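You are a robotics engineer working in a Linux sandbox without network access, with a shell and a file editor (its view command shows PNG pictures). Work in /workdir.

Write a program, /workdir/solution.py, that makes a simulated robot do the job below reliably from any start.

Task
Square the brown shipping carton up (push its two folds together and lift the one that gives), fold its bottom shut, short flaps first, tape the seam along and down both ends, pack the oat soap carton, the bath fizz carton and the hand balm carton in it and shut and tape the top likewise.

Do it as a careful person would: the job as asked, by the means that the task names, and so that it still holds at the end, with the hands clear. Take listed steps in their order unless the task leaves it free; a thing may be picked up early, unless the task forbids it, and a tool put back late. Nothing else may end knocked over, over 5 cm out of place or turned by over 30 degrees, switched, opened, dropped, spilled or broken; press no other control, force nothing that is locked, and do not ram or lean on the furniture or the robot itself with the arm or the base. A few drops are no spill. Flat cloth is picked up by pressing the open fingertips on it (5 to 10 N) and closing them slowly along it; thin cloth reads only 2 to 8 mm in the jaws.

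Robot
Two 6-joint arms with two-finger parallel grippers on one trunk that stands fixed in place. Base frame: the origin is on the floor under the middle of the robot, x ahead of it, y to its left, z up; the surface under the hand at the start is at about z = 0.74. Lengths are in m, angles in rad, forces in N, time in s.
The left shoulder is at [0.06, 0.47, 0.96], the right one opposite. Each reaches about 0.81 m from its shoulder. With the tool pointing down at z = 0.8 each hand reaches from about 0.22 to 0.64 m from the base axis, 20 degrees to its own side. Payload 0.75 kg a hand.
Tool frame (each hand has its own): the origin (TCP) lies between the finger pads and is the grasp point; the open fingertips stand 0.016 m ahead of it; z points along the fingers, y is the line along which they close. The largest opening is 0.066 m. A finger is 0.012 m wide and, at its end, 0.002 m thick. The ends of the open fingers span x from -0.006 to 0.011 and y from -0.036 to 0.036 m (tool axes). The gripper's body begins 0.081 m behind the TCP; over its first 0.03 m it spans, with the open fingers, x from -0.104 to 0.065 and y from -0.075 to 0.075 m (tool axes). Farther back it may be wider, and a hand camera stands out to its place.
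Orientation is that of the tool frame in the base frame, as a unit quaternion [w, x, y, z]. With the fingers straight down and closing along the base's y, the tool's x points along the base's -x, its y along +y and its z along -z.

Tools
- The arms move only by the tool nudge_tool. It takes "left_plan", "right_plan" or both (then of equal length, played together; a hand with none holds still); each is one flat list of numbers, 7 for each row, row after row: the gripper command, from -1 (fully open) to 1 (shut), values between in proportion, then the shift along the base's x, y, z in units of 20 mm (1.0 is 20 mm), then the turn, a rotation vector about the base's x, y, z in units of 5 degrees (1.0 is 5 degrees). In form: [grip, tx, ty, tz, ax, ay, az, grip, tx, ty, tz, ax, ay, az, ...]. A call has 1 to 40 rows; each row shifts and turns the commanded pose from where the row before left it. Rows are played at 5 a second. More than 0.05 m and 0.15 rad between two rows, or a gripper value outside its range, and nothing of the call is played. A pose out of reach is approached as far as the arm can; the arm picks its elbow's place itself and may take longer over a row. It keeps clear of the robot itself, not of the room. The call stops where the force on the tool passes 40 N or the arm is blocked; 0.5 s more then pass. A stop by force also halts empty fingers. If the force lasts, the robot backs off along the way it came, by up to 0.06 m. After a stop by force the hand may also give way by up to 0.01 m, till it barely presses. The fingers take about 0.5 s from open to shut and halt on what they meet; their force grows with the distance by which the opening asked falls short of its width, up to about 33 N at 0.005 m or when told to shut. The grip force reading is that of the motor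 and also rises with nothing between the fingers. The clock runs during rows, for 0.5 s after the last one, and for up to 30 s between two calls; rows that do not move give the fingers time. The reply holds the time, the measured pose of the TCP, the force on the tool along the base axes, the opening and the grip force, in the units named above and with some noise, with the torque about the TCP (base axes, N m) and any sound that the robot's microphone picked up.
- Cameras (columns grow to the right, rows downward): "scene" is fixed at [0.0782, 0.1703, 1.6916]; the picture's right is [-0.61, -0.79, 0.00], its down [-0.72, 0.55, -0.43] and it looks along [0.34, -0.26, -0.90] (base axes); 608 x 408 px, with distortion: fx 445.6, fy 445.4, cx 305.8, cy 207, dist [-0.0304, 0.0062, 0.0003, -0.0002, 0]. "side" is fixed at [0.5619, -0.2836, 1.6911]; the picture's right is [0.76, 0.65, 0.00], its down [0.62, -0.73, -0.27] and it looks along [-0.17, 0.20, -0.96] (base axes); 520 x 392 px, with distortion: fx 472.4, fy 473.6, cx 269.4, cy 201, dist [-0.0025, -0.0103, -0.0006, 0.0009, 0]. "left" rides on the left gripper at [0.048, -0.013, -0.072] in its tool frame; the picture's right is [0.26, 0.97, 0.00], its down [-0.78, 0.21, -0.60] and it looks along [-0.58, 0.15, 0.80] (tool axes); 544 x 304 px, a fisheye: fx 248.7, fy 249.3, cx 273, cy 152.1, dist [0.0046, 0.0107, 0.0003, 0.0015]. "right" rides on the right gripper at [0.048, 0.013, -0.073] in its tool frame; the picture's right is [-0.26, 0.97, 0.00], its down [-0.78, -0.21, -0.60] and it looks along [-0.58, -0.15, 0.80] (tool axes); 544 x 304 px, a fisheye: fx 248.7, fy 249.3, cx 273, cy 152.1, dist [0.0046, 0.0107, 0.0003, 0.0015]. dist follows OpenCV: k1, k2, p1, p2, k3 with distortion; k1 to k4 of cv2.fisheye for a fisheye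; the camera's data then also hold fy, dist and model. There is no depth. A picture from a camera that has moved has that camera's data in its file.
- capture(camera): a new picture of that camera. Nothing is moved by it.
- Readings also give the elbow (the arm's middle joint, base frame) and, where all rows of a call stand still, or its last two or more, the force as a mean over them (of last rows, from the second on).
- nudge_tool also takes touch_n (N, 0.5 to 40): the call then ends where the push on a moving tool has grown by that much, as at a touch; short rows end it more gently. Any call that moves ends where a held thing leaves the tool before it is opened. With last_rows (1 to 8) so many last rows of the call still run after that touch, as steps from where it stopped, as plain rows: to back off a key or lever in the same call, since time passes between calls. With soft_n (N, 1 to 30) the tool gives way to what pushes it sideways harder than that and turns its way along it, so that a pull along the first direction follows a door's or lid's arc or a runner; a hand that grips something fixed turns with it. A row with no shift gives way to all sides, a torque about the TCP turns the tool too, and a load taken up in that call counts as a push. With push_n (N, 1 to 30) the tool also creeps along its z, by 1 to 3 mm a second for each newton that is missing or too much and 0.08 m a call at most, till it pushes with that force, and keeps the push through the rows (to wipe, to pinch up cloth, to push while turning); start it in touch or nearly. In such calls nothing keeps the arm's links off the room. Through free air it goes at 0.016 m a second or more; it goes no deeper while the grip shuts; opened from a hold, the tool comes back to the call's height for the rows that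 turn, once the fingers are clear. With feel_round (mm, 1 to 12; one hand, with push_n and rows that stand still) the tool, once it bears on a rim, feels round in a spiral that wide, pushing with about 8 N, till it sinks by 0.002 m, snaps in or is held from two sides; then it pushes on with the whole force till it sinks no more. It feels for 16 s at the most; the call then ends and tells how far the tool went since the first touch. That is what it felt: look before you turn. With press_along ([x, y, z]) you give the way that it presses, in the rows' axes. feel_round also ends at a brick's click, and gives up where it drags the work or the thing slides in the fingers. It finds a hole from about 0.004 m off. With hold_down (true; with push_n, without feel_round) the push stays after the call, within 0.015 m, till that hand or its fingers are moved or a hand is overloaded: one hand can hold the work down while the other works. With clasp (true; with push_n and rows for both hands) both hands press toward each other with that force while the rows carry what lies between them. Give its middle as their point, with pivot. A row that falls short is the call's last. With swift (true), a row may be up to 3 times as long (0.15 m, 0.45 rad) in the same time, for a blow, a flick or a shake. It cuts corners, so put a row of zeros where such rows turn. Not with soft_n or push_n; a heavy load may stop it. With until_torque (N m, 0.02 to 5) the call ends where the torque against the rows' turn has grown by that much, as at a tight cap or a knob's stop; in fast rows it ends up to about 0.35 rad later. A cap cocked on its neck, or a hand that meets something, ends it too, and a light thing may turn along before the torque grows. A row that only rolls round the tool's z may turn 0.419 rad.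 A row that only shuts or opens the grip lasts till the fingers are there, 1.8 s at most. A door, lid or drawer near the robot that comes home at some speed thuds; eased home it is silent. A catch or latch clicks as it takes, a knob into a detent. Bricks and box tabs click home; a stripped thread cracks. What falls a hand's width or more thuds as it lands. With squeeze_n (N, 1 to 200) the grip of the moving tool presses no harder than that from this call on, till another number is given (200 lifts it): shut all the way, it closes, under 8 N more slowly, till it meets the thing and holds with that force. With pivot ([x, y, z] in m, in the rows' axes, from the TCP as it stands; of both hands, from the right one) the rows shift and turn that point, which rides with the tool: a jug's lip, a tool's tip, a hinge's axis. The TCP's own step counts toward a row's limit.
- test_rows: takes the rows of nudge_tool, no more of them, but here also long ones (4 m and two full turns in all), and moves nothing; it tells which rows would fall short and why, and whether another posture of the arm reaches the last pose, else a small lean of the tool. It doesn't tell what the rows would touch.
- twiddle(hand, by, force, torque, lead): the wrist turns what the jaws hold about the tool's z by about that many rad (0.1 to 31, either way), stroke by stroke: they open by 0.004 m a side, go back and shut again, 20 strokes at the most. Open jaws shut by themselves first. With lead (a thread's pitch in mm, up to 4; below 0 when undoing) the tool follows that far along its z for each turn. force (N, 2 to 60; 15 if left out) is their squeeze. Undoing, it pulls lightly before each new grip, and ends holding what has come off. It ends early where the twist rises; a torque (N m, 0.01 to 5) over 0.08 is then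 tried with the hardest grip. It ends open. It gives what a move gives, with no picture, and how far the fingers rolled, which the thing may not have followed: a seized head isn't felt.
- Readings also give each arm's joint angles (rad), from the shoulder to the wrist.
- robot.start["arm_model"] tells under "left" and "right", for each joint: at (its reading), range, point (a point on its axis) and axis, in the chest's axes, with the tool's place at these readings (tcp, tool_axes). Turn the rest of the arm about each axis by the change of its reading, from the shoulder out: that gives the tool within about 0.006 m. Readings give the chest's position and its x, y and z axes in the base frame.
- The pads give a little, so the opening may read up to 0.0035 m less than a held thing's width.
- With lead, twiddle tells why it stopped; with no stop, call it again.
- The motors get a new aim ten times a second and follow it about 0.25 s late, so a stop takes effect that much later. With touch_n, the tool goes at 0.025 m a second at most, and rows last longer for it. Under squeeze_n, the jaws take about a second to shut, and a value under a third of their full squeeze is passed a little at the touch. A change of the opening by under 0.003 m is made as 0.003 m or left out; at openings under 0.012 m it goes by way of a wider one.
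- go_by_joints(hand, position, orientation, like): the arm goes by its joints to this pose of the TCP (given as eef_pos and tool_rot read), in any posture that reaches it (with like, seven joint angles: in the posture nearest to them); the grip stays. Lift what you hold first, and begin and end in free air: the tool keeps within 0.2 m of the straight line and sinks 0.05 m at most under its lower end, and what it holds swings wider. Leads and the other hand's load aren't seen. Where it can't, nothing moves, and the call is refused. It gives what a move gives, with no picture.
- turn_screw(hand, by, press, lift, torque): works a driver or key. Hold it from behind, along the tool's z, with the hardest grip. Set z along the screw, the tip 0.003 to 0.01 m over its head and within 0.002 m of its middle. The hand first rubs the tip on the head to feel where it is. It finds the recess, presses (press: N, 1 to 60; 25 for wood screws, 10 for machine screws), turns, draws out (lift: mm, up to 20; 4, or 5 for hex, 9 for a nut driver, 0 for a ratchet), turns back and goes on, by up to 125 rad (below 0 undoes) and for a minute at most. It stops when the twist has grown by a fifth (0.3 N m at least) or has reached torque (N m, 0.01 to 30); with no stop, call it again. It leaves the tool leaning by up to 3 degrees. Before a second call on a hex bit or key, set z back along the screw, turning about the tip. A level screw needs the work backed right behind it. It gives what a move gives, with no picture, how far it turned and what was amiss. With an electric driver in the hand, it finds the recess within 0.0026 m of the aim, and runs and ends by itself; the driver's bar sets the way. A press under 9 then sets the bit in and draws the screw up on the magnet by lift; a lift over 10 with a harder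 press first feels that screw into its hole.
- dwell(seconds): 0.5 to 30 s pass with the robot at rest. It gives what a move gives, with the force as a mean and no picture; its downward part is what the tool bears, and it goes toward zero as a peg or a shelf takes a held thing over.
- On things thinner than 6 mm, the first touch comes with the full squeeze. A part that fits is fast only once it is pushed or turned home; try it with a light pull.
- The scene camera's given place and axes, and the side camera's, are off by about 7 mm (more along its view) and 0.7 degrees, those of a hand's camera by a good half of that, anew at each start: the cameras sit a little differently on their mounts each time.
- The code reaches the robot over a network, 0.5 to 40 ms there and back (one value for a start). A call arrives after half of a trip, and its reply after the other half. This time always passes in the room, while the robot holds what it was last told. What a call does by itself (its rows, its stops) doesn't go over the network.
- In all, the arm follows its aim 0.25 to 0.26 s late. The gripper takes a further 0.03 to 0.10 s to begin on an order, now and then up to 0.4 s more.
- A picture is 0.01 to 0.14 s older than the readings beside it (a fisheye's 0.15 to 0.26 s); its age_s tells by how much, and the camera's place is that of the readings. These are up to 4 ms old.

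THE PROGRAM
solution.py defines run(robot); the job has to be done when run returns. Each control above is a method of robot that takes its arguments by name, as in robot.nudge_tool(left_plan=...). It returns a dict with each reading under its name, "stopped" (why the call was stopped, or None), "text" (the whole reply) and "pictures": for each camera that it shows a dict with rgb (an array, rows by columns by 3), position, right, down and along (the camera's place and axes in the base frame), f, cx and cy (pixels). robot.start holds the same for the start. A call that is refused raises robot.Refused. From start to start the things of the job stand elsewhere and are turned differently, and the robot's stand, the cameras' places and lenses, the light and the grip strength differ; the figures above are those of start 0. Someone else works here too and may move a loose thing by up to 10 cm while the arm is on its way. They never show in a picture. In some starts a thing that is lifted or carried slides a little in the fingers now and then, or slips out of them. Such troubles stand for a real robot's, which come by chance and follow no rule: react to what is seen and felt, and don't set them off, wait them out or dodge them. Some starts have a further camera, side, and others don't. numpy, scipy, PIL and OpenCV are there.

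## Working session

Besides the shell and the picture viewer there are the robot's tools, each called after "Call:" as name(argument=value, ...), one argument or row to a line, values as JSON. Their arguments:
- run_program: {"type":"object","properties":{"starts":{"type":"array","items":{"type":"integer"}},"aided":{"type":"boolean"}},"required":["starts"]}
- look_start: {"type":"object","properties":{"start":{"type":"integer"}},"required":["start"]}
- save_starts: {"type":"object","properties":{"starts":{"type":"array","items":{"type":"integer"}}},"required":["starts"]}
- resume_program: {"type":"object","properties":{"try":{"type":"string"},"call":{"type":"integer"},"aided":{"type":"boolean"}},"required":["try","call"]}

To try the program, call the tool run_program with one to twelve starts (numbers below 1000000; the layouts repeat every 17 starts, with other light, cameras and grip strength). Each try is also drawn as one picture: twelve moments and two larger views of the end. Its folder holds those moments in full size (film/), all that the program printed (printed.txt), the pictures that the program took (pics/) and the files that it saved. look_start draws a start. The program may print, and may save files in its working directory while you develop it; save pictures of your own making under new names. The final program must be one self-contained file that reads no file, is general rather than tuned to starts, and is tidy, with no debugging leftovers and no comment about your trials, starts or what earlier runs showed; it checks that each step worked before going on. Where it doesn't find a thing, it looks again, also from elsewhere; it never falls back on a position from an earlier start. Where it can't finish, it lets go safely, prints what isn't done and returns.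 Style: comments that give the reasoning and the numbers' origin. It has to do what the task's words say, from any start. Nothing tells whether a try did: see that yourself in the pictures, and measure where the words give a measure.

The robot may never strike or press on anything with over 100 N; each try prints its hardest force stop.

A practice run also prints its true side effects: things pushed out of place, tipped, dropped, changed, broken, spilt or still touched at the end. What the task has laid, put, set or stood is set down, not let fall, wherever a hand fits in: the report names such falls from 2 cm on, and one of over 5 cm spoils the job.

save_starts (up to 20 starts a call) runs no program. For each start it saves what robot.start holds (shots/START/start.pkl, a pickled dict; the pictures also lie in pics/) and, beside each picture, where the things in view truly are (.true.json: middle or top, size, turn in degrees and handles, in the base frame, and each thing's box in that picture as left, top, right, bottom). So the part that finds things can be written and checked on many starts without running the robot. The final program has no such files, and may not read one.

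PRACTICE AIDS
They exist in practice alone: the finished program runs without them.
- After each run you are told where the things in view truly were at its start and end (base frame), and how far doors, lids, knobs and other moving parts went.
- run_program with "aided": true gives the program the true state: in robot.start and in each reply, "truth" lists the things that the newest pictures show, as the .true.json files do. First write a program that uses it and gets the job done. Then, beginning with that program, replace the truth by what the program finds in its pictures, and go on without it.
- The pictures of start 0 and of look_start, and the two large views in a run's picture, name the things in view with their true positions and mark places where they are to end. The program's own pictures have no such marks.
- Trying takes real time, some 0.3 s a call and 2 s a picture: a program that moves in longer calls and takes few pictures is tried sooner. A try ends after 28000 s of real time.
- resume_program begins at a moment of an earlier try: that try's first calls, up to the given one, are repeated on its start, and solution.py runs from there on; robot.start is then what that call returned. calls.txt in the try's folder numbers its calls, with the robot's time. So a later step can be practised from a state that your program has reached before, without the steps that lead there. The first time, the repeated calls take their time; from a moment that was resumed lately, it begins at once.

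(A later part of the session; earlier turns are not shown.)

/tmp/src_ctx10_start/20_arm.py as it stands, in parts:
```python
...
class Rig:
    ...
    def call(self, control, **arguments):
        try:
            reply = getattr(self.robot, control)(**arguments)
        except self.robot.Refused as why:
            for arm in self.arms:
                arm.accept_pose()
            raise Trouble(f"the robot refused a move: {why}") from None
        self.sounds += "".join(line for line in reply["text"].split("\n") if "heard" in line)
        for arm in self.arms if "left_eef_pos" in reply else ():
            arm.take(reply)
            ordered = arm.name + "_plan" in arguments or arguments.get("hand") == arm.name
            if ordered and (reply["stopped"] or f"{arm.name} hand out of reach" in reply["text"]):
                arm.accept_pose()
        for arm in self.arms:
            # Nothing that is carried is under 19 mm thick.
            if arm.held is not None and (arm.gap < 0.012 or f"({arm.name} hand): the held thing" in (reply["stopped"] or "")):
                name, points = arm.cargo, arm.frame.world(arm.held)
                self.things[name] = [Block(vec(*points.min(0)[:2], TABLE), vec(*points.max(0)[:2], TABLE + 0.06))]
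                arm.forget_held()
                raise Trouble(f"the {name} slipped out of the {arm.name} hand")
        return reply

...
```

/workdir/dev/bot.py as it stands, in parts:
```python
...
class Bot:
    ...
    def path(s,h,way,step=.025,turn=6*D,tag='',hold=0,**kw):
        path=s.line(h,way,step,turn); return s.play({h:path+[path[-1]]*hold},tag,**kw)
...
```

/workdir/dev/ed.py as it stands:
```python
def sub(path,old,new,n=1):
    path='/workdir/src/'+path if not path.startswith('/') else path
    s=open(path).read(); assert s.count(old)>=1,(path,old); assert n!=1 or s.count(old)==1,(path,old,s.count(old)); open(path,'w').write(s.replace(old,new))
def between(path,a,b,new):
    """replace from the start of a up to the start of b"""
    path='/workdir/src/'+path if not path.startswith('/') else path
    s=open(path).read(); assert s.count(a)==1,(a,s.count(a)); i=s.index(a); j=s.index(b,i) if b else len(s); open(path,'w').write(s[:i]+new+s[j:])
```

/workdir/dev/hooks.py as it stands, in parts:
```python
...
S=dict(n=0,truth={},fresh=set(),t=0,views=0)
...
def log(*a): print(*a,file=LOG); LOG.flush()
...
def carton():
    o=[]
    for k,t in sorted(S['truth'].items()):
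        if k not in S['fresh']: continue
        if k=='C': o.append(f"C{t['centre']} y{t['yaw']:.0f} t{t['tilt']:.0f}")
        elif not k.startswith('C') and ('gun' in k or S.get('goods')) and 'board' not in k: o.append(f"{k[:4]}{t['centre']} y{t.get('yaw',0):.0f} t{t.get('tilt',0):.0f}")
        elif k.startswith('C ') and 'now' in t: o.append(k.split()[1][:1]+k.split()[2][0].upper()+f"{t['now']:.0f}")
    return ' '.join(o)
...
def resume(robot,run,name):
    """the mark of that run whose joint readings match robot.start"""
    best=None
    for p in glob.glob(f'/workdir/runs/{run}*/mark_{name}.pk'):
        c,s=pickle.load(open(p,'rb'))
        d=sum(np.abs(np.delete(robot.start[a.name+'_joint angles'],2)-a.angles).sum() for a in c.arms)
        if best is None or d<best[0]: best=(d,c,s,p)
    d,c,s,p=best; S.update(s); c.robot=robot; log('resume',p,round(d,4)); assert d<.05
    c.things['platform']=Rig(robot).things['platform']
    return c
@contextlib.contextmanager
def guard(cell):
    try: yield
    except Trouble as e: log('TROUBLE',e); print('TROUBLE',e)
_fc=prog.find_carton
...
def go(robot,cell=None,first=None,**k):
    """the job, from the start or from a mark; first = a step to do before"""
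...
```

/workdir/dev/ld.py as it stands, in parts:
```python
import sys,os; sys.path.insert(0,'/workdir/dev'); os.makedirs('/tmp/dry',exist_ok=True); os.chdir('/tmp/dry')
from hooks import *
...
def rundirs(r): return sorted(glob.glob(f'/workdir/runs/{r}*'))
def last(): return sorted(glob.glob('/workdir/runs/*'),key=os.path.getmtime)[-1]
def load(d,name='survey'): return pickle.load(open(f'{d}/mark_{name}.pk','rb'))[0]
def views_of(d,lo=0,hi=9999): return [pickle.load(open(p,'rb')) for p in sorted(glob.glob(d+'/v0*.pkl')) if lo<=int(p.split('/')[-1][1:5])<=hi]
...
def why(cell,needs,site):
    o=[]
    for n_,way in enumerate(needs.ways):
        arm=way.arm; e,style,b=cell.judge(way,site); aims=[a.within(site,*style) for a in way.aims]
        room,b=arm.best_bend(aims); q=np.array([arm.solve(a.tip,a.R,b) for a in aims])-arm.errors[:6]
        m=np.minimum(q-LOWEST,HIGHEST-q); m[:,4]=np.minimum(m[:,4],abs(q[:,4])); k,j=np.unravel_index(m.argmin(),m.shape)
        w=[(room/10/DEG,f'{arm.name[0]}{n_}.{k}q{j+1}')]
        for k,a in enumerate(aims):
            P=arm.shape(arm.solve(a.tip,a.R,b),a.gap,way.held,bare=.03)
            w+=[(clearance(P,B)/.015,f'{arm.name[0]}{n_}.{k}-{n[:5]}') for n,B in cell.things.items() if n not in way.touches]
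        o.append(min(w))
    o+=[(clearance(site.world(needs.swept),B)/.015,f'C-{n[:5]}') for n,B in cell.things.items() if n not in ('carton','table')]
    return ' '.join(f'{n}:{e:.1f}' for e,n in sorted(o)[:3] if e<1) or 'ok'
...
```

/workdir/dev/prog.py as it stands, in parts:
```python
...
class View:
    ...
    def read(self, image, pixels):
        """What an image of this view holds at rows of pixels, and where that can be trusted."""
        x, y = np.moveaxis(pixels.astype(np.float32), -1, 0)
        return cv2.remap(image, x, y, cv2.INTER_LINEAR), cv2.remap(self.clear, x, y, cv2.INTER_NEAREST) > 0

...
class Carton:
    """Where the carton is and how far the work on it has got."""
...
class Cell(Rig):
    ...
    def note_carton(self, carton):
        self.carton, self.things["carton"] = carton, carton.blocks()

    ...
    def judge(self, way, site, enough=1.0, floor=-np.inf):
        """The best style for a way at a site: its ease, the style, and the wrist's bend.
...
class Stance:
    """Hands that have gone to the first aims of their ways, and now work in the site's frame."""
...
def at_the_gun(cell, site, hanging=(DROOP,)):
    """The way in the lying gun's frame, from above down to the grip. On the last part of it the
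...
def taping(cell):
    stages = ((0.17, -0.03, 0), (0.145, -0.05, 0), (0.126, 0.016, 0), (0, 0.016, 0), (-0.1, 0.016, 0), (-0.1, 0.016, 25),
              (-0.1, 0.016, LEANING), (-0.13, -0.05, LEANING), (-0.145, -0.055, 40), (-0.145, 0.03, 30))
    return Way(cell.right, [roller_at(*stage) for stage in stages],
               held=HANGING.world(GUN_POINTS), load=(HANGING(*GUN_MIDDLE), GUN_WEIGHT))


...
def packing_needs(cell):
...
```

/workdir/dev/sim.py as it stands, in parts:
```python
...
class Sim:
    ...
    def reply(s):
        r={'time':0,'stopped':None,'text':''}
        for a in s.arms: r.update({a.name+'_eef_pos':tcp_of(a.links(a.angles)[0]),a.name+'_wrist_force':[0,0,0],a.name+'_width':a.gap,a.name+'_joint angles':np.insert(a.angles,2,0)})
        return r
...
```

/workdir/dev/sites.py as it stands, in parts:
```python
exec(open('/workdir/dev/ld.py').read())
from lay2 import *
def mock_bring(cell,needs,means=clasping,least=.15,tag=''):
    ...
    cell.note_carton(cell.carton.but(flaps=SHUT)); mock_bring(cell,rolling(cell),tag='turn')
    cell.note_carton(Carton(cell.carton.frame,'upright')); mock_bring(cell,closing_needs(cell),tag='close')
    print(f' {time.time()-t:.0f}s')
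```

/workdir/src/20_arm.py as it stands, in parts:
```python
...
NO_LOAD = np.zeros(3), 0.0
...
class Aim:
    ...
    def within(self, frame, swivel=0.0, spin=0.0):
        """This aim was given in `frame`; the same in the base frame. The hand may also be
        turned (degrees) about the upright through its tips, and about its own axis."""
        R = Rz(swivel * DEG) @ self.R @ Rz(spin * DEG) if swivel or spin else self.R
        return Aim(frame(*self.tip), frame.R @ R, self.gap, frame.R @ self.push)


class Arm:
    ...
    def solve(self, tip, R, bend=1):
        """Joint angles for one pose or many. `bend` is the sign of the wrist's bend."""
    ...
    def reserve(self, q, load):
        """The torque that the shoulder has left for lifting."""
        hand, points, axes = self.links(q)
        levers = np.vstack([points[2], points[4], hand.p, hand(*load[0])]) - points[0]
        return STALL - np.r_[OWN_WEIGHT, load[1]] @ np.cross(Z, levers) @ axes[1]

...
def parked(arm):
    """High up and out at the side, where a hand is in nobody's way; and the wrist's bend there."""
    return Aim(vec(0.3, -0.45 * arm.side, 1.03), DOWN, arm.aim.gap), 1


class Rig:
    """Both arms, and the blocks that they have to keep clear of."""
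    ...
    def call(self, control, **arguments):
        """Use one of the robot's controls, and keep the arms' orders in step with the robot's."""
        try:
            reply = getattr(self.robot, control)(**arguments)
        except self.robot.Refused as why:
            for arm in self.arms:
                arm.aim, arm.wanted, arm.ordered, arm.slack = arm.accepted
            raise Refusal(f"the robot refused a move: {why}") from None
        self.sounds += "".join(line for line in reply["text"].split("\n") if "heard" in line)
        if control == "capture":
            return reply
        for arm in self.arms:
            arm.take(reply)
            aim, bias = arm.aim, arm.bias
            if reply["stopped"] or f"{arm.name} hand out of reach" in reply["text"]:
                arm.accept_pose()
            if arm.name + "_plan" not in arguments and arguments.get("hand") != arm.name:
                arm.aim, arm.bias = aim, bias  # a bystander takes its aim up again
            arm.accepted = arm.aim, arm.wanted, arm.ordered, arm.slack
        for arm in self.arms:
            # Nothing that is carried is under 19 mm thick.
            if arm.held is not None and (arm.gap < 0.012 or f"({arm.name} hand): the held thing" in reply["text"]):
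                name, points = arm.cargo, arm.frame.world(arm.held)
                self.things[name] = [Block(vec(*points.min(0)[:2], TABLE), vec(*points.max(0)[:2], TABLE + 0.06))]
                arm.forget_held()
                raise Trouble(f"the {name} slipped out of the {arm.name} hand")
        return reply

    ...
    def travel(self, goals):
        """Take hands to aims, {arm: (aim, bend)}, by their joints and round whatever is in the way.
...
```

```bash
cd /workdir; cat > /tmp/e2.py <<'E'
import sys; sys.path.insert(0,'/workdir/dev')
from ed import *
A='20_arm.py'
sub(A,'''        if control == "capture":
            return reply
''','''        if "left_eef_pos" not in reply:
            return reply
''')
sub(A,'''the held thing" in reply["text"]):''','''the held thing" in (reply["stopped"] or "")):''')
H='/workdir/dev/hooks.py'
sub(H,'''    c.things['platform']=Rig(robot).things['platform']
    return c''','''    c.things['platform']=Rig(robot).things['platform']
    return modern(c)
def modern(c):
    for a in getattr(c,'arms',()):
        a.load=a.load or NO_LOAD; a.accepted=a.aim,a.wanted,a.ordered,a.slack
    return c''')
sub('/workdir/dev/ld.py',"return pickle.load(open(f'{d}/mark_{name}.pk','rb'))[0]","return modern(pickle.load(open(f'{d}/mark_{name}.pk','rb'))[0])")
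sub('/workdir/dev/ld.py',"""            w+=[(clearance""","""            if way.load[1]: w.append((arm.reserve(arm.solve(a.tip,a.R,b),way.load)/.8,f'r{n_}.{k}-stall'))
            w+=[(clearance""")
sub('/workdir/dev/sites.py',"""    cell.note_carton(Carton(cell.carton.frame,'upright')); mock_bring""","""    cell.sealed=['bottom up']; cell.note_carton(Carton(cell.carton.frame,'upright')); mock_bring(cell,packing_needs(cell),tag='pack'); mock_bring""")
E
python3 /tmp/e2.py; ./build.py; (python3 dev/sites.py 0 1 2 3 4 5 6 7 8 > /tmp/s1.txt 2>&1 &) ; timeout 560 python3 dev/sites.py 9 10 11 12 13 14 15 16 > /tmp/s2.txt 2>&1; sleep 10; cat /tmp/s1.txt /tmp/s2.txt
```

```text
0: sq>(361 -92 -85) 1.00   roll(361 -92 -85) 1.00   close>(343 -129 -32) 1.00   turn>(347 -128 -85) 1.00   pack>(349 -155 -85) 1.00   close>(370 -148 -38) 1.00   8s
1: sq(404 -140 -52) -0.32 C-platf:-0.3 C-leafl:0.6 [best 0.37] dr(404 -140 -52) 0.87   sq>(413 -143 -59) 1.00   roll>(414 -143 -65) 1.00   close>(364 -145 -36) 1.00   turn>(366 -146 -82) 1.00   pack>(364 -163 -81) 1.00   close>(374 -157 -36) 1.00   9s
2: sq(314 -236 -69) -2.14 C-platf:-2.1 r1.1-tape :0.5 l0.1-platf:0.6 [best -0.32] dr(314 -236 -69) 1.00   sq>(366 -223 -76) 0.70   roll>(386 -216 -71) 1.00   close>(344 -167 -35) 1.00   turn>(378 -247 -79) 1.00   pack>(296 -299 -98) 0.86   close>(377 -169 -31) 0.90   15s
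3: sq>(402 -147 -111) 0.90   roll>(400 -158 -107) 1.00   close>(364 -150 -35) 1.00   turn>(363 -149 -82) 1.00   pack(363 -149 -82) 1.00   close>(370 -148 -38) 1.00   6s
4: sq>(459 -195 -84) 0.92   roll>(453 -152 -76) 1.00   close>(361 -147 -36) 1.00   turn>(374 -181 -80) 1.00   pack>(378 -221 -79) 1.00   close>(372 -158 -36) 1.00   11s
5: sq>(397 -222 -85) 1.00   roll(397 -222 -85) 1.00   close>(344 -167 -36) 1.00   turn>(348 -171 -85) 1.00   pack>(329 -267 -90) 1.00   close>(373 -155 -36) 1.00   8s
6: sq(359 -246 -78) 0.75   roll(359 -246 -78) 0.99   close>(339 -169 -36) 1.00   turn>(369 -250 -81) 1.00   pack>(324 -282 -91) 1.00   close>(376 -159 -34) 1.00   7s
7: sq>(383 -196 -102) 1.00   roll(383 -196 -102) 1.00   close>(344 -167 -36) 1.00   turn>(343 -189 -86) 1.00   pack>(346 -225 -86) 1.00   close>(373 -155 -36) 1.00   7s
8: sq(402 -78 -75) 0.92   roll>(388 -50 -76) 1.00   close>(351 -133 -33) 1.00   turn>(350 -133 -84) 1.00   pack(350 -133 -84) 0.83   close>(370 -143 -37) 1.00   6s
9: sq>(405 -157 -95) 1.00   roll>(409 -156 -105) 1.00   close>(361 -147 -36) 1.00   turn>(392 -143 -103) 1.00   pack>(370 -255 -103) 1.00   close>(372 -158 -36) 1.00   9s
10: sq>(430 -151 -95) 1.00   roll(430 -151 -95) 1.00   close>(361 -149 -36) 1.00   turn>(364 -147 -82) 1.00   pack(364 -147 -82) 1.00   close>(370 -147 -38) 1.00   6s
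11: sq(441 -160 -120) -1.29 l0.2q2:-1.3 C-leafl:0.2 C-board:0.5 [best -0.36] dr>(392 -159 -120) 0.52   sq>(387 -208 -104) 0.57   roll>(364 -224 -103) 0.94   close>(339 -169 -36) 1.00   turn>(360 -229 -94) 1.00   pack>(323 -285 -94) 1.00   close>(376 -160 -35) 1.00   44s
12: sq>(365 -232 -101) 0.66   roll(365 -232 -101) 0.87   close>(343 -169 -34) 1.00   turn>(347 -228 -86) 1.00   pack>(348 -241 -85) 1.00   close>(373 -155 -36) 1.00   8s
13: sq>(421 -152 -105) 1.00   roll>(418 -160 -104) 1.00   close>(364 -150 -35) 1.00   turn>(359 -179 -85) 1.00   pack>(360 -230 -87) 1.00   close>(372 -158 -36) 1.00   9s
14: sq>(401 -158 -113) 0.55   roll>(393 -154 -74) 1.00   close>(363 -150 -35) 1.00   turn>(352 -252 -84) 1.00   pack>(345 -276 -88) 1.00   close>(375 -158 -35) 1.00   14s
15: sq(341 -115 -116) -2.25 C-platf:-2.2 r1.1-platf:-1.4 C-leafl:0.4 [best -0.57] dr>(346 -131 -116) 0.61   sq>(348 -132 -95) 1.00   roll(348 -132 -95) 0.68   close>(339 -138 -33) 1.00   turn>(345 -146 -85) 0.97   pack>(348 -194 -85) 1.00   close>(356 -169 -40) 0.62   24s
16: sq>(354 -202 -96) 1.00   roll(354 -202 -96) 0.86   close>(341 -167 -36) 1.00   turn>(333 -213 -89) 1.00   pack>(334 -233 -89) 1.00   close>(369 -150 -38) 1.00   7s
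```

```bash
cd /workdir; cat > dev/rt.py <<'E'
exec(open('/workdir/dev/ld.py').read())
from sim import Sim
for d in rundirs('065'):
    L=open(d+'/log.txt').read().split('\n')
    for i,l in enumerate(L):
        if l.startswith(('DID fetch_gun','DID run_tape')):
            c=load(d,L[i+1].split()[1]); c.robot=Sim(c); n0=S['n']; t=time.time(); r=c.right
            try:
                if 'fetch' in l: Stance(c,c.carton.mouth,taping(c))
                else:
                    w=at_the_gun(c,c.home,c.hanging); e,st,b=c.judge(w,c.home); c.travel({c.left:parked(c.left),r:(w.aims[0].within(c.home,*st),b)})
                o='ok'
            except Trouble as e: o=str(e)
            print(d[-11:],l[4:],o,S['n']-n0,'calls',f'{time.time()-t:.1f}s',f'reserve {r.reserve(r.q,r.load):.1f}')
E
python3 dev/rt.py
```

```text
/065_start0 fetch_gun ok 3 calls 0.1s reserve 2.2
/065_start0 run_tape ok 7 calls 0.2s reserve 3.9
/065_start0 fetch_gun the hands have no room there 0 calls 0.0s reserve 3.8
/065_start0 run_tape ok 8 calls 0.2s reserve 3.7
/065_start0 fetch_gun the hands have no room there 0 calls 0.0s reserve 3.7
/065_start0 run_tape ok 7 calls 0.1s reserve 3.7
/065_start0 fetch_gun the hands have no room there 0 calls 0.0s reserve 3.6
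/065_start0 run_tape ok 6 calls 0.2s reserve 3.5
065_start13 fetch_gun ok 4 calls 0.1s reserve 2.2
065_start13 run_tape ok 8 calls 0.2s reserve 4.4
065_start13 fetch_gun ok 3 calls 0.1s reserve 1.4
065_start13 run_tape ok 7 calls 0.2s reserve 4.3
065_start15 fetch_gun ok 6 calls 0.1s reserve 2.8
065_start15 run_tape ok 8 calls 0.2s reserve 3.6
065_start15 fetch_gun ok 5 calls 0.1s reserve 2.6
065_start15 fetch_gun ok 5 calls 0.4s reserve 2.6
065_start15 run_tape ok 8 calls 0.2s reserve 3.6
065_start15 fetch_gun the hands have no room there 0 calls 0.0s reserve 3.3
065_start15 run_tape ok 8 calls 0.4s reserve 3.6
/065_start2 fetch_gun ok 3 calls 0.1s reserve 2.4
/065_start2 run_tape ok 8 calls 0.2s reserve 5.6
/065_start2 fetch_gun ok 3 calls 0.1s reserve 1.2
/065_start2 run_tape ok 7 calls 0.2s reserve 5.5
/065_start5 fetch_gun ok 4 calls 0.1s reserve 2.5
/065_start5 fetch_gun ok 4 calls 0.1s reserve 3.0
/065_start5 fetch_gun ok 4 calls 0.1s reserve 2.6
```

```bash
cd /workdir; cat > solution.py <<'E'
import sys; sys.path.insert(0,'/workdir/dev')
from hooks import *
def run(robot): go(robot,goods=1,patience=4)
E
```

```text
(no output)
```

Call:
run_program(
  starts=[1,3,4,5,6,7,9,10,11,12,14,16],
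  aided=true,
)

```text
start 1: the program ran to its end; ended at 468 s after 237 calls; force stops 0; side effects: none; picture: runs/067_start1/film.png
truly, at the start (base frame, m): brown shipping carton middle [0.395, -0.142, 0.742], turned -52.0 degrees; oat soap carton middle [0.567, 0.205, 0.764], turned 145.0 degrees; brown shipping carton inside top [0.36, -0.17, 0.818], turned -52.0 degrees; bath fizz carton middle [0.507, 0.147, 0.768], turned 145.0 degrees; hand balm carton middle [0.465, 0.078, 0.765], turned 145.0 degrees; brown shipping carton front bottom flap middle [0.325, -0.197, 0.742], turned to 0.0 degrees (shut 90.0, open 0.0); brown shipping carton left wall middle [0.373, -0.115, 0.748], turned to 2.0 degrees (shut 90.0, open 0.0); brown shipping carton left bottom flap middle [0.306, -0.167, 0.748], turned to 0.0 degrees (shut 90.0, open 0.0); brown shipping carton back wall middle [0.487, -0.261, 0.751], turned to 178.0 degrees (shut 90.0, open 0.0); brown shipping carton back bottom flap middle [0.417, -0.315, 0.751], turned to 0.0 degrees (shut 90.0, open 0.0); brown shipping carton left top flap middle [0.44, -0.062, 0.748], turned to 0.0 degrees (shut 90.0, open 0.0); brown shipping carton front top flap middle [0.465, -0.088, 0.742], turned to 0.0 degrees (shut 90.0, open 0.0); brown shipping carton right wall middle [0.509, -0.288, 0.744], turned to 2.0 degrees (shut 90.0, open 0.0); brown shipping carton right bottom flap middle [0.442, -0.341, 0.744], turned to -0.0 degrees (shut 90.0, open 0.0); brown shipping carton back top flap middle [0.557, -0.206, 0.751], turned to 0.0 degrees (shut 90.0, open 0.0); brown shipping carton right top flap middle [0.576, -0.236, 0.744], turned to -0.0 degrees (shut 90.0, open 0.0)
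truly, at the end (base frame, m): brown shipping carton middle [0.335, -0.168, 0.742], turned -42.0 degrees; oat soap carton middle [0.567, 0.205, 0.764], turned 145.0 degrees; brown shipping carton inside top [0.306, -0.201, 0.818], turned -42.0 degrees; bath fizz carton middle [0.507, 0.147, 0.768], turned 145.0 degrees; hand balm carton middle [0.465, 0.078, 0.765], turned 145.0 degrees; brown shipping carton left wall middle [0.309, -0.144, 0.748], turned to 2.0 degrees (shut 90.0, open 0.0); brown shipping carton back wall middle [0.447, -0.268, 0.751], turned to 178.0 degrees (shut 90.0, open 0.0); brown shipping carton back bottom flap middle [0.388, -0.334, 0.751], turned to 0.0 degrees (shut 90.0, open 0.0); brown shipping carton right wall middle [0.473, -0.292, 0.744], turned to 2.0 degrees (shut 90.0, open 0.0); brown shipping carton right bottom flap middle [0.416, -0.355, 0.744], turned to -0.0 degrees (shut 90.0, open 0.0); brown shipping carton left bottom flap middle [0.252, -0.208, 0.748], turned to 0.0 degrees (shut 90.0, open 0.0); brown shipping carton left top flap middle [0.366, -0.081, 0.748], turned to 0.4 degrees (shut 90.0, open 0.0); brown shipping carton front bottom flap middle [0.276, -0.234, 0.742], turned to 0.0 degrees (shut 90.0, open 0.0); brown shipping carton front top flap middle [0.395, -0.102, 0.742], turned to 0.0 degrees (shut 90.0, open 0.0); brown shipping carton back top flap middle [0.506, -0.202, 0.751], turned to 0.0 degrees (shut 90.0, open 0.0); carton leaflet middle [0.753, -0.279, 0.873], turned -86.0 degrees
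truly, parts that move: brown shipping carton front bottom flap turns from 90 (shut) to 0 (open) degrees: 0 at the start, 0 to 0 on the way, 0 at the end; brown shipping carton left wall turns from 90 (shut) to 0 (open) degrees: 2 at the start, 2 to 2 on the way, 2 at the end; brown shipping carton left bottom flap turns from 90 (shut) to 0 (open) degrees: 0 at the start, 0 to 0 on the way, 0 at the end; brown shipping carton back wall turns from 90 (shut) to 0 (open) degrees: 178 at the start, 178 to 178 on the way, 178 at the end; brown shipping carton back bottom flap turns from 90 (shut) to 0 (open) degrees: 0 at the start, 0 to 0 on the way, 0 at the end; brown shipping carton left top flap turns from 90 (shut) to 0 (open) degrees: 0 at the start, 0 to 0.4 on the way, 0.4 at the end; brown shipping carton front top flap turns from 90 (shut) to 0 (open) degrees: 0 at the start, 0 to 0 on the way, 0 at the end; brown shipping carton right wall turns from 90 (shut) to 0 (open) degrees: 2 at the start, 2 to 2 on the way, 2 at the end
[#122 t152] Trouble while squaring the carton up: the hands have no room there
[#191 t301] Trouble while squaring the carton up: the hands have no room there
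[#206 t344] Trouble while squaring the carton up: the hands have no room there
[#221 t390] Trouble while squaring the carton up: the hands have no room there
[#236 t435] Trouble while squaring the carton up: the hands have no room there
stopped at 237
calls 237 t 435 wall 734

start 3: the program ran to its end; ended at 1979 s after 1400 calls; force stops 0; side effects: none; picture: runs/067_start3/film.png
truly, at the start (base frame, m): oat soap carton middle [0.607, 0.169, 0.764], turned 93.0 degrees; brown shipping carton inside top [0.396, -0.159, 0.818], turned -111.0 degrees; bath fizz carton middle [0.524, 0.18, 0.768], turned 93.0 degrees; hand balm carton middle [0.444, 0.17, 0.765], turned 93.0 degrees; brown shipping carton back wall middle [0.383, -0.314, 0.751], turned to 178.0 degrees (shut 90.0, open 0.0); brown shipping carton back bottom flap middle [0.3, -0.282, 0.751], turned to 0.0 degrees (shut 90.0, open 0.0); brown shipping carton back top flap middle [0.466, -0.347, 0.751], turned to 0.0 degrees (shut 90.0, open 0.0); brown shipping carton right wall middle [0.37, -0.347, 0.744], turned to 2.0 degrees (shut 90.0, open 0.0); brown shipping carton right bottom flap middle [0.291, -0.316, 0.744], turned to -0.0 degrees (shut 90.0, open 0.0); brown shipping carton right top flap middle [0.449, -0.378, 0.744], turned to -0.0 degrees (shut 90.0, open 0.0); brown shipping carton left wall middle [0.451, -0.142, 0.748], turned to 2.0 degrees (shut 90.0, open 0.0); brown shipping carton front bottom flap middle [0.355, -0.142, 0.742], turned to 0.0 degrees (shut 90.0, open 0.0); brown shipping carton front top flap middle [0.52, -0.208, 0.742], turned to 0.0 degrees (shut 90.0, open 0.0); brown shipping carton left bottom flap middle [0.372, -0.111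, 0.748], turned to 0.0 degrees (shut 90.0, open 0.0); brown shipping carton left top flap middle [0.53, -0.173, 0.748], turned to 0.0 degrees (shut 90.0, open 0.0); carton leaflet middle [0.715, -0.208, 0.873], turned -79.0 degrees
truly, at the end (base frame, m): brown shipping carton middle [0.414, -0.059, 0.792], turned -34.0 degrees; oat soap carton middle [0.365, -0.087, 0.762], turned -125.0 degrees; brown shipping carton inside top [0.371, -0.123, 0.748], turned -34.0 degrees; bath fizz carton middle [0.403, -0.126, 0.766], turned 56.0 degrees; hand balm carton middle [0.371, -0.116, 0.799], turned -122.0 degrees; brown shipping carton back top flap middle [0.355, -0.159, 0.843], turned to 90.3 degrees (shut 90.0, open 0.0); brown shipping carton back wall middle [0.334, -0.19, 0.792], turned to 92.5 degrees (shut 90.0, open 0.0); brown shipping carton right top flap middle [0.434, -0.167, 0.839], turned to 90.2 degrees (shut 90.0, open 0.0); brown shipping carton right wall middle [0.467, -0.187, 0.792], turned to 87.5 degrees (shut 90.0, open 0.0); brown shipping carton left top flap middle [0.313, -0.083, 0.839], turned to 90.9 degrees (shut 90.0, open 0.0); brown shipping carton front top flap middle [0.393, -0.091, 0.843], turned to 90.3 degrees (shut 90.0, open 0.0); brown shipping carton back bottom flap middle [0.355, -0.159, 0.742], turned to 90.0 degrees (shut 90.0, open 0.0); red tape gun middle [0.577, -0.602, 0.769], turned 10.0 degrees
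truly, parts that move: brown shipping carton back wall turns from 90 (shut) to 0 (open) degrees: 178 at the start, 45 to 178 on the way, 92.5 at the end; brown shipping carton back bottom flap turns from 90 (shut) to 0 (open) degrees: 0 at the start, -1.2 to 90.9 on the way, 90 at the end; brown shipping carton back top flap turns from 90 (shut) to 0 (open) degrees: 0 at the start, -1.7 to 90.4 on the way, 90.3 at the end; brown shipping carton right wall turns from 90 (shut) to 0 (open) degrees: 2 at the start, 2 to 135 on the way, 87.5 at the end; brown shipping carton right bottom flap turns from 90 (shut) to 0 (open) degrees: -0 at the start, -0 to 158.6 on the way, 89.7 at the end; brown shipping carton right top flap turns from 90 (shut) to 0 (open) degrees: -0 at the start, -0 to 156.1 on the way, 90.2 at the end; brown shipping carton left wall turns from 90 (shut) to 0 (open) degrees: 2 at the start, 2 to 135 on the way, 87.5 at the end; brown shipping carton front bottom flap turns from 90 (shut) to 0 (open) degrees: 0 at the start, -2 to 90.9 on the way, 90 at the end
[#235 t298] Trouble while standing it on its top: cannot find the carton
[#491 t694] The tape does not cover the seam and both ends.
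[#602 t876] Trouble while closing its bottom: the tape gun slipped out of the right hand
[#763 t1088] Trouble while turning it over: the hands have no room there
[#1314 t1844] While taping: the right hand does not bear on what it should
[#1318 t1852] While taping: the right hand does not bear on what it should
[#1322 t1861] While taping: the right hand does not bear on what it should
[#1323 t1862] While taping: the right hand does not bear on what it should
[#1327 t1872] While taping: the right hand does not bear on what it should
[#1328 t1876] While taping: the right hand does not bear on what it should
[#1399 t1978] The carton is packed and taped shut.
calls 1399 t 1978 wall 1867

start 4: the program ran to its end; ended at 2001 s after 1387 calls; force stops 0; side effects: none; picture: runs/067_start4/film.png
truly, at the start (base frame, m): oat soap carton middle [0.487, 0.091, 0.764], turned 71.0 degrees; brown shipping carton inside top [0.448, -0.212, 0.818], turned -84.0 degrees; bath fizz carton middle [0.414, 0.132, 0.768], turned 71.0 degrees; hand balm carton middle [0.337, 0.153, 0.765], turned 71.0 degrees; brown shipping carton back bottom flap middle [0.418, -0.365, 0.751], turned to 0.0 degrees (shut 90.0, open 0.0); brown shipping carton front bottom flap middle [0.404, -0.216, 0.742], turned to 0.0 degrees (shut 90.0, open 0.0); brown shipping carton back wall middle [0.507, -0.357, 0.751], turned to 178.0 degrees (shut 90.0, open 0.0); brown shipping carton left bottom flap middle [0.404, -0.181, 0.748], turned to 0.0 degrees (shut 90.0, open 0.0); brown shipping carton right bottom flap middle [0.425, -0.4, 0.744], turned to -0.0 degrees (shut 90.0, open 0.0); brown shipping carton left wall middle [0.489, -0.172, 0.748], turned to 2.0 degrees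 (shut 90.0, open 0.0); brown shipping carton back top flap middle [0.595, -0.348, 0.751], turned to 0.0 degrees (shut 90.0, open 0.0); brown shipping carton front top flap middle [0.581, -0.199, 0.742], turned to 0.0 degrees (shut 90.0, open 0.0); brown shipping carton left top flap middle [0.573, -0.164, 0.748], turned to 0.0 degrees (shut 90.0, open 0.0); brown shipping carton right top flap middle [0.594, -0.383, 0.744], turned to -0.0 degrees (shut 90.0, open 0.0); green work board middle [0.414, 0.127, 0.744], turned 71.0 degrees; red tape gun middle [0.423, -0.605, 0.769], turned 6.0 degrees
truly, at the end (base frame, m): brown shipping carton middle [0.425, -0.101, 0.792], turned -34.0 degrees; oat soap carton middle [0.373, -0.131, 0.762], turned -124.0 degrees; brown shipping carton inside top [0.382, -0.164, 0.748], turned -34.0 degrees; bath fizz carton middle [0.412, -0.174, 0.766], turned -124.0 degrees; hand balm carton middle [0.377, -0.161, 0.798], turned -124.0 degrees; brown shipping carton back top flap middle [0.361, -0.197, 0.843], turned to 90.5 degrees (shut 90.0, open 0.0); brown shipping carton back wall middle [0.34, -0.228, 0.792], turned to 90.3 degrees (shut 90.0, open 0.0); brown shipping carton right top flap middle [0.443, -0.206, 0.836], turned to 94.6 degrees (shut 90.0, open 0.0); red tape gun middle [0.439, -0.616, 0.769], turned 8.0 degrees; brown shipping carton right wall middle [0.475, -0.227, 0.792], turned to 89.7 degrees (shut 90.0, open 0.0); brown shipping carton left top flap middle [0.321, -0.123, 0.836], turned to 94.9 degrees (shut 90.0, open 0.0); brown shipping carton front top flap middle [0.404, -0.132, 0.843], turned to 90.6 degrees (shut 90.0, open 0.0); brown shipping carton back bottom flap middle [0.361, -0.197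, 0.742], turned to 90.0 degrees (shut 90.0, open 0.0); brown shipping carton left wall middle [0.289, -0.102, 0.792], turned to 89.7 degrees (shut 90.0, open 0.0); brown shipping carton left bottom flap middle [0.321, -0.123, 0.745], turned to 89.7 degrees (shut 90.0, open 0.0); brown shipping carton front bottom flap middle [0.404, -0.132, 0.742], turned to 90.0 degrees (shut 90.0, open 0.0)
truly, parts that move: brown shipping carton back bottom flap turns from 90 (shut) to 0 (open) degrees: 0 at the start, 0 to 91 on the way, 90 at the end; brown shipping carton front bottom flap turns from 90 (shut) to 0 (open) degrees: 0 at the start, 0 to 91 on the way, 90 at the end; brown shipping carton back wall turns from 90 (shut) to 0 (open) degrees: 178 at the start, 45 to 178 on the way, 90.3 at the end; brown shipping carton left bottom flap turns from 90 (shut) to 0 (open) degrees: 0 at the start, 0 to 154.8 on the way, 89.7 at the end; brown shipping carton right bottom flap turns from 90 (shut) to 0 (open) degrees: -0 at the start, -0 to 155.7 on the way, 89.9 at the end; brown shipping carton left wall turns from 90 (shut) to 0 (open) degrees: 2 at the start, 2 to 135 on the way, 89.7 at the end; brown shipping carton back top flap turns from 90 (shut) to 0 (open) degrees: 0 at the start, -13.3 to 90.7 on the way, 90.5 at the end; brown shipping carton front top flap turns from 90 (shut) to 0 (open) degrees: 0 at the start, -0.8 to 90.7 on the way, 90.6 at the end
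[#364 t519] The tape does not cover the seam and both ends.
[#432 t621] While taping: the right hand does not bear on what it should
[#478 t714] Trouble while closing its bottom: the tape was not heard to be cut
[#541 t786] The tape does not cover the seam and both ends.
[#1290 t1890] Trouble while closing its top: the tape gun slipped out of the right hand
[#1386 t2001] The carton is packed and taped shut.
calls 1386 t 2001 wall 1940

start 5: the program ran to its end; ended at 1407 s after 996 calls; force stops 0; side effects: none; picture: runs/067_start5/film.png
truly, at the start (base frame, m): oat soap carton middle [0.558, 0.116, 0.764], turned 107.0 degrees; brown shipping carton inside top [0.454, -0.197, 0.818], turned -85.0 degrees; bath fizz carton middle [0.475, 0.106, 0.768], turned 107.0 degrees; hand balm carton middle [0.4, 0.078, 0.765], turned 107.0 degrees; brown shipping carton front bottom flap middle [0.41, -0.201, 0.742], turned to 0.0 degrees (shut 90.0, open 0.0); brown shipping carton left bottom flap middle [0.411, -0.166, 0.748], turned to 0.0 degrees (shut 90.0, open 0.0); brown shipping carton back bottom flap middle [0.423, -0.351, 0.751], turned to 0.0 degrees (shut 90.0, open 0.0); green work board middle [0.478, 0.102, 0.744], turned 107.0 degrees; brown shipping carton left wall middle [0.496, -0.159, 0.748], turned to 2.0 degrees (shut 90.0, open 0.0); brown shipping carton right bottom flap middle [0.43, -0.385, 0.744], turned to -0.0 degrees (shut 90.0, open 0.0); brown shipping carton back wall middle [0.511, -0.343, 0.751], turned to 178.0 degrees (shut 90.0, open 0.0); brown shipping carton right wall middle [0.514, -0.378, 0.744], turned to 2.0 degrees (shut 90.0, open 0.0); brown shipping carton left top flap middle [0.58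, -0.151, 0.748], turned to 0.0 degrees (shut 90.0, open 0.0); brown shipping carton front top flap middle [0.587, -0.186, 0.742], turned to 0.0 degrees (shut 90.0, open 0.0); brown shipping carton back top flap middle [0.6, -0.335, 0.751], turned to 0.0 degrees (shut 90.0, open 0.0); brown shipping carton right top flap middle [0.599, -0.371, 0.744], turned to -0.0 degrees (shut 90.0, open 0.0)
truly, at the end (base frame, m): brown shipping carton middle [0.466, -0.222, 0.792], turned -71.0 degrees; oat soap carton middle [0.35, -0.109, 0.756], turned -163.0 degrees; brown shipping carton inside top [0.394, -0.247, 0.748], turned -71.0 degrees; bath fizz carton middle [0.475, 0.106, 0.768], turned 107.0 degrees; hand balm carton middle [0.4, 0.078, 0.765], turned 107.0 degrees; brown shipping carton left top flap middle [0.359, -0.145, 0.877], turned to 1.3 degrees (shut 90.0, open 0.0); brown shipping carton right top flap middle [0.43, -0.355, 0.877], turned to 1.3 degrees (shut 90.0, open 0.0); brown shipping carton back top flap middle [0.323, -0.277, 0.881], turned to 0.2 degrees (shut 90.0, open 0.0); brown shipping carton left wall middle [0.358, -0.144, 0.792], turned to 87.7 degrees (shut 90.0, open 0.0); brown shipping carton right wall middle [0.43, -0.356, 0.792], turned to 87.7 degrees (shut 90.0, open 0.0); brown shipping carton front top flap middle [0.466, -0.222, 0.881], turned to 0.5 degrees (shut 90.0, open 0.0); brown shipping carton back wall middle [0.323, -0.277, 0.792], turned to 92.3 degrees (shut 90.0, open 0.0); brown shipping carton left bottom flap middle [0.372, -0.18, 0.746], turned to 89.8 degrees (shut 90.0, open 0.0); brown shipping carton right bottom flap middle [0.417, -0.32, 0.746], turned to 89.8 degrees (shut 90.0, open 0.0); brown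 shipping carton back bottom flap middle [0.359, -0.265, 0.742], turned to 90.1 degrees (shut 90.0, open 0.0); brown shipping carton front bottom flap middle [0.43, -0.235, 0.742], turned to 90.0 degrees (shut 90.0, open 0.0)
truly, parts that move: brown shipping carton front bottom flap turns from 90 (shut) to 0 (open) degrees: 0 at the start, 0 to 90.4 on the way, 90 at the end; brown shipping carton left bottom flap turns from 90 (shut) to 0 (open) degrees: 0 at the start, 0 to 158.2 on the way, 89.8 at the end; brown shipping carton back bottom flap turns from 90 (shut) to 0 (open) degrees: 0 at the start, 0 to 90.4 on the way, 90.1 at the end; brown shipping carton left wall turns from 90 (shut) to 0 (open) degrees: 2 at the start, 2 to 135 on the way, 87.7 at the end; brown shipping carton right bottom flap turns from 90 (shut) to 0 (open) degrees: -0 at the start, -0 to 157.3 on the way, 89.8 at the end; brown shipping carton back wall turns from 90 (shut) to 0 (open) degrees: 178 at the start, 45 to 178 on the way, 92.3 at the end; brown shipping carton right wall turns from 90 (shut) to 0 (open) degrees: 2 at the start, 2 to 135 on the way, 87.7 at the end; brown shipping carton left top flap turns from 90 (shut) to 0 (open) degrees: 0 at the start, -0.7 to 6.6 on the way, 1.3 at the end
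[#315 t451] While taping: the right hand does not bear on what it should
[#316 t456] While taping: the left hand does not bear on what it should
[#323 t467] While taping: the right hand does not bear on what it should
[#343 t501] Trouble while closing its bottom: the tape was not heard to be cut
[#404 t574] The tape does not cover the seam and both ends.
[#756 t1084] Trouble while turning it over: cannot find the carton
[#834 t1186] Trouble while turning it over: cannot find the carton
[#947 t1334] Trouble while packing the oat soap carton: the fingers missed the oat soap carton
[#995 t1404] Trouble while packing the oat soap carton: the hands have no room there
stopped at 996
calls 996 t 1404 wall 1327

start 6: the program ran to its end; ended at 945 s after 670 calls; force stops 1, the hardest at 50 N; side effects: carton back bottom is still touched; ct soap is still touched; picture: runs/067_start6/film.png
truly, at the start (base frame, m): brown shipping carton middle [0.362, -0.246, 0.742], turned -79.0 degrees; oat soap carton middle [0.33, 0.123, 0.764], turned -120.0 degrees; brown shipping carton inside top [0.318, -0.255, 0.818], turned -79.0 degrees; bath fizz carton middle [0.393, 0.069, 0.768], turned -120.0 degrees; hand balm carton middle [0.465, 0.032, 0.765], turned -120.0 degrees; green work board middle [0.394, 0.074, 0.744], turned -120.0 degrees; brown shipping carton back wall middle [0.391, -0.393, 0.751], turned to 178.0 degrees (shut 90.0, open 0.0); brown shipping carton back top flap middle [0.478, -0.376, 0.751], turned to 0.0 degrees (shut 90.0, open 0.0); brown shipping carton left wall middle [0.355, -0.211, 0.748], turned to 2.0 degrees (shut 90.0, open 0.0); brown shipping carton right wall middle [0.398, -0.428, 0.744], turned to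 2.0 degrees (shut 90.0, open 0.0); brown shipping carton right top flap middle [0.481, -0.411, 0.744], turned to -0.0 degrees (shut 90.0, open 0.0); brown shipping carton left bottom flap middle [0.272, -0.228, 0.748], turned to 0.0 degrees (shut 90.0, open 0.0); brown shipping carton left top flap middle [0.438, -0.195, 0.748], turned to 0.0 degrees (shut 90.0, open 0.0); brown shipping carton back bottom flap middle [0.304, -0.41, 0.751], turned to 0.0 degrees (shut 90.0, open 0.0); carton leaflet middle [0.665, -0.308, 0.873], turned -90.0 degrees; brown shipping carton right bottom flap middle [0.315, -0.444, 0.744], turned to -0.0 degrees (shut 90.0, open 0.0)
truly, at the end (base frame, m): brown shipping carton middle [0.34, -0.279, 0.868], turned -79.0 degrees; oat soap carton middle [0.428, -0.236, 0.933], turned -166.0 degrees; brown shipping carton inside top [0.417, -0.265, 0.91], turned -79.0 degrees; bath fizz carton middle [0.393, 0.069, 0.768], turned -120.0 degrees; hand balm carton middle [0.465, 0.032, 0.765], turned -120.0 degrees; brown shipping carton back bottom flap middle [0.455, -0.258, 0.914], turned to 90.3 degrees (shut 90.0, open 0.0); brown shipping carton left bottom flap middle [0.403, -0.193, 0.912], turned to 90.0 degrees (shut 90.0, open 0.0); brown shipping carton front bottom flap middle [0.379, -0.272, 0.917], turned to 90.3 degrees (shut 90.0, open 0.0); brown shipping carton back wall middle [0.491, -0.252, 0.862], turned to 90.3 degrees (shut 90.0, open 0.0); brown shipping carton right bottom flap middle [0.43, -0.338, 0.912], turned to 90.0 degrees (shut 90.0, open 0.0); brown shipping carton left wall middle [0.395, -0.155, 0.865], turned to 89.7 degrees (shut 90.0, open 0.0); brown shipping carton right wall middle [0.436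, -0.375, 0.865], turned to 89.7 degrees (shut 90.0, open 0.0); brown shipping carton back top flap middle [0.476, -0.254, 0.776], turned to 17.9 degrees (shut 90.0, open 0.0); brown shipping carton left top flap middle [0.392, -0.157, 0.78], turned to 1.3 degrees (shut 90.0, open 0.0); brown shipping carton front top flap middle [0.336, -0.28, 0.779], turned to -1.1 degrees (shut 90.0, open 0.0); brown shipping carton right top flap middle [0.432, -0.376, 0.78], turned to 0.1 degrees (shut 90.0, open 0.0)
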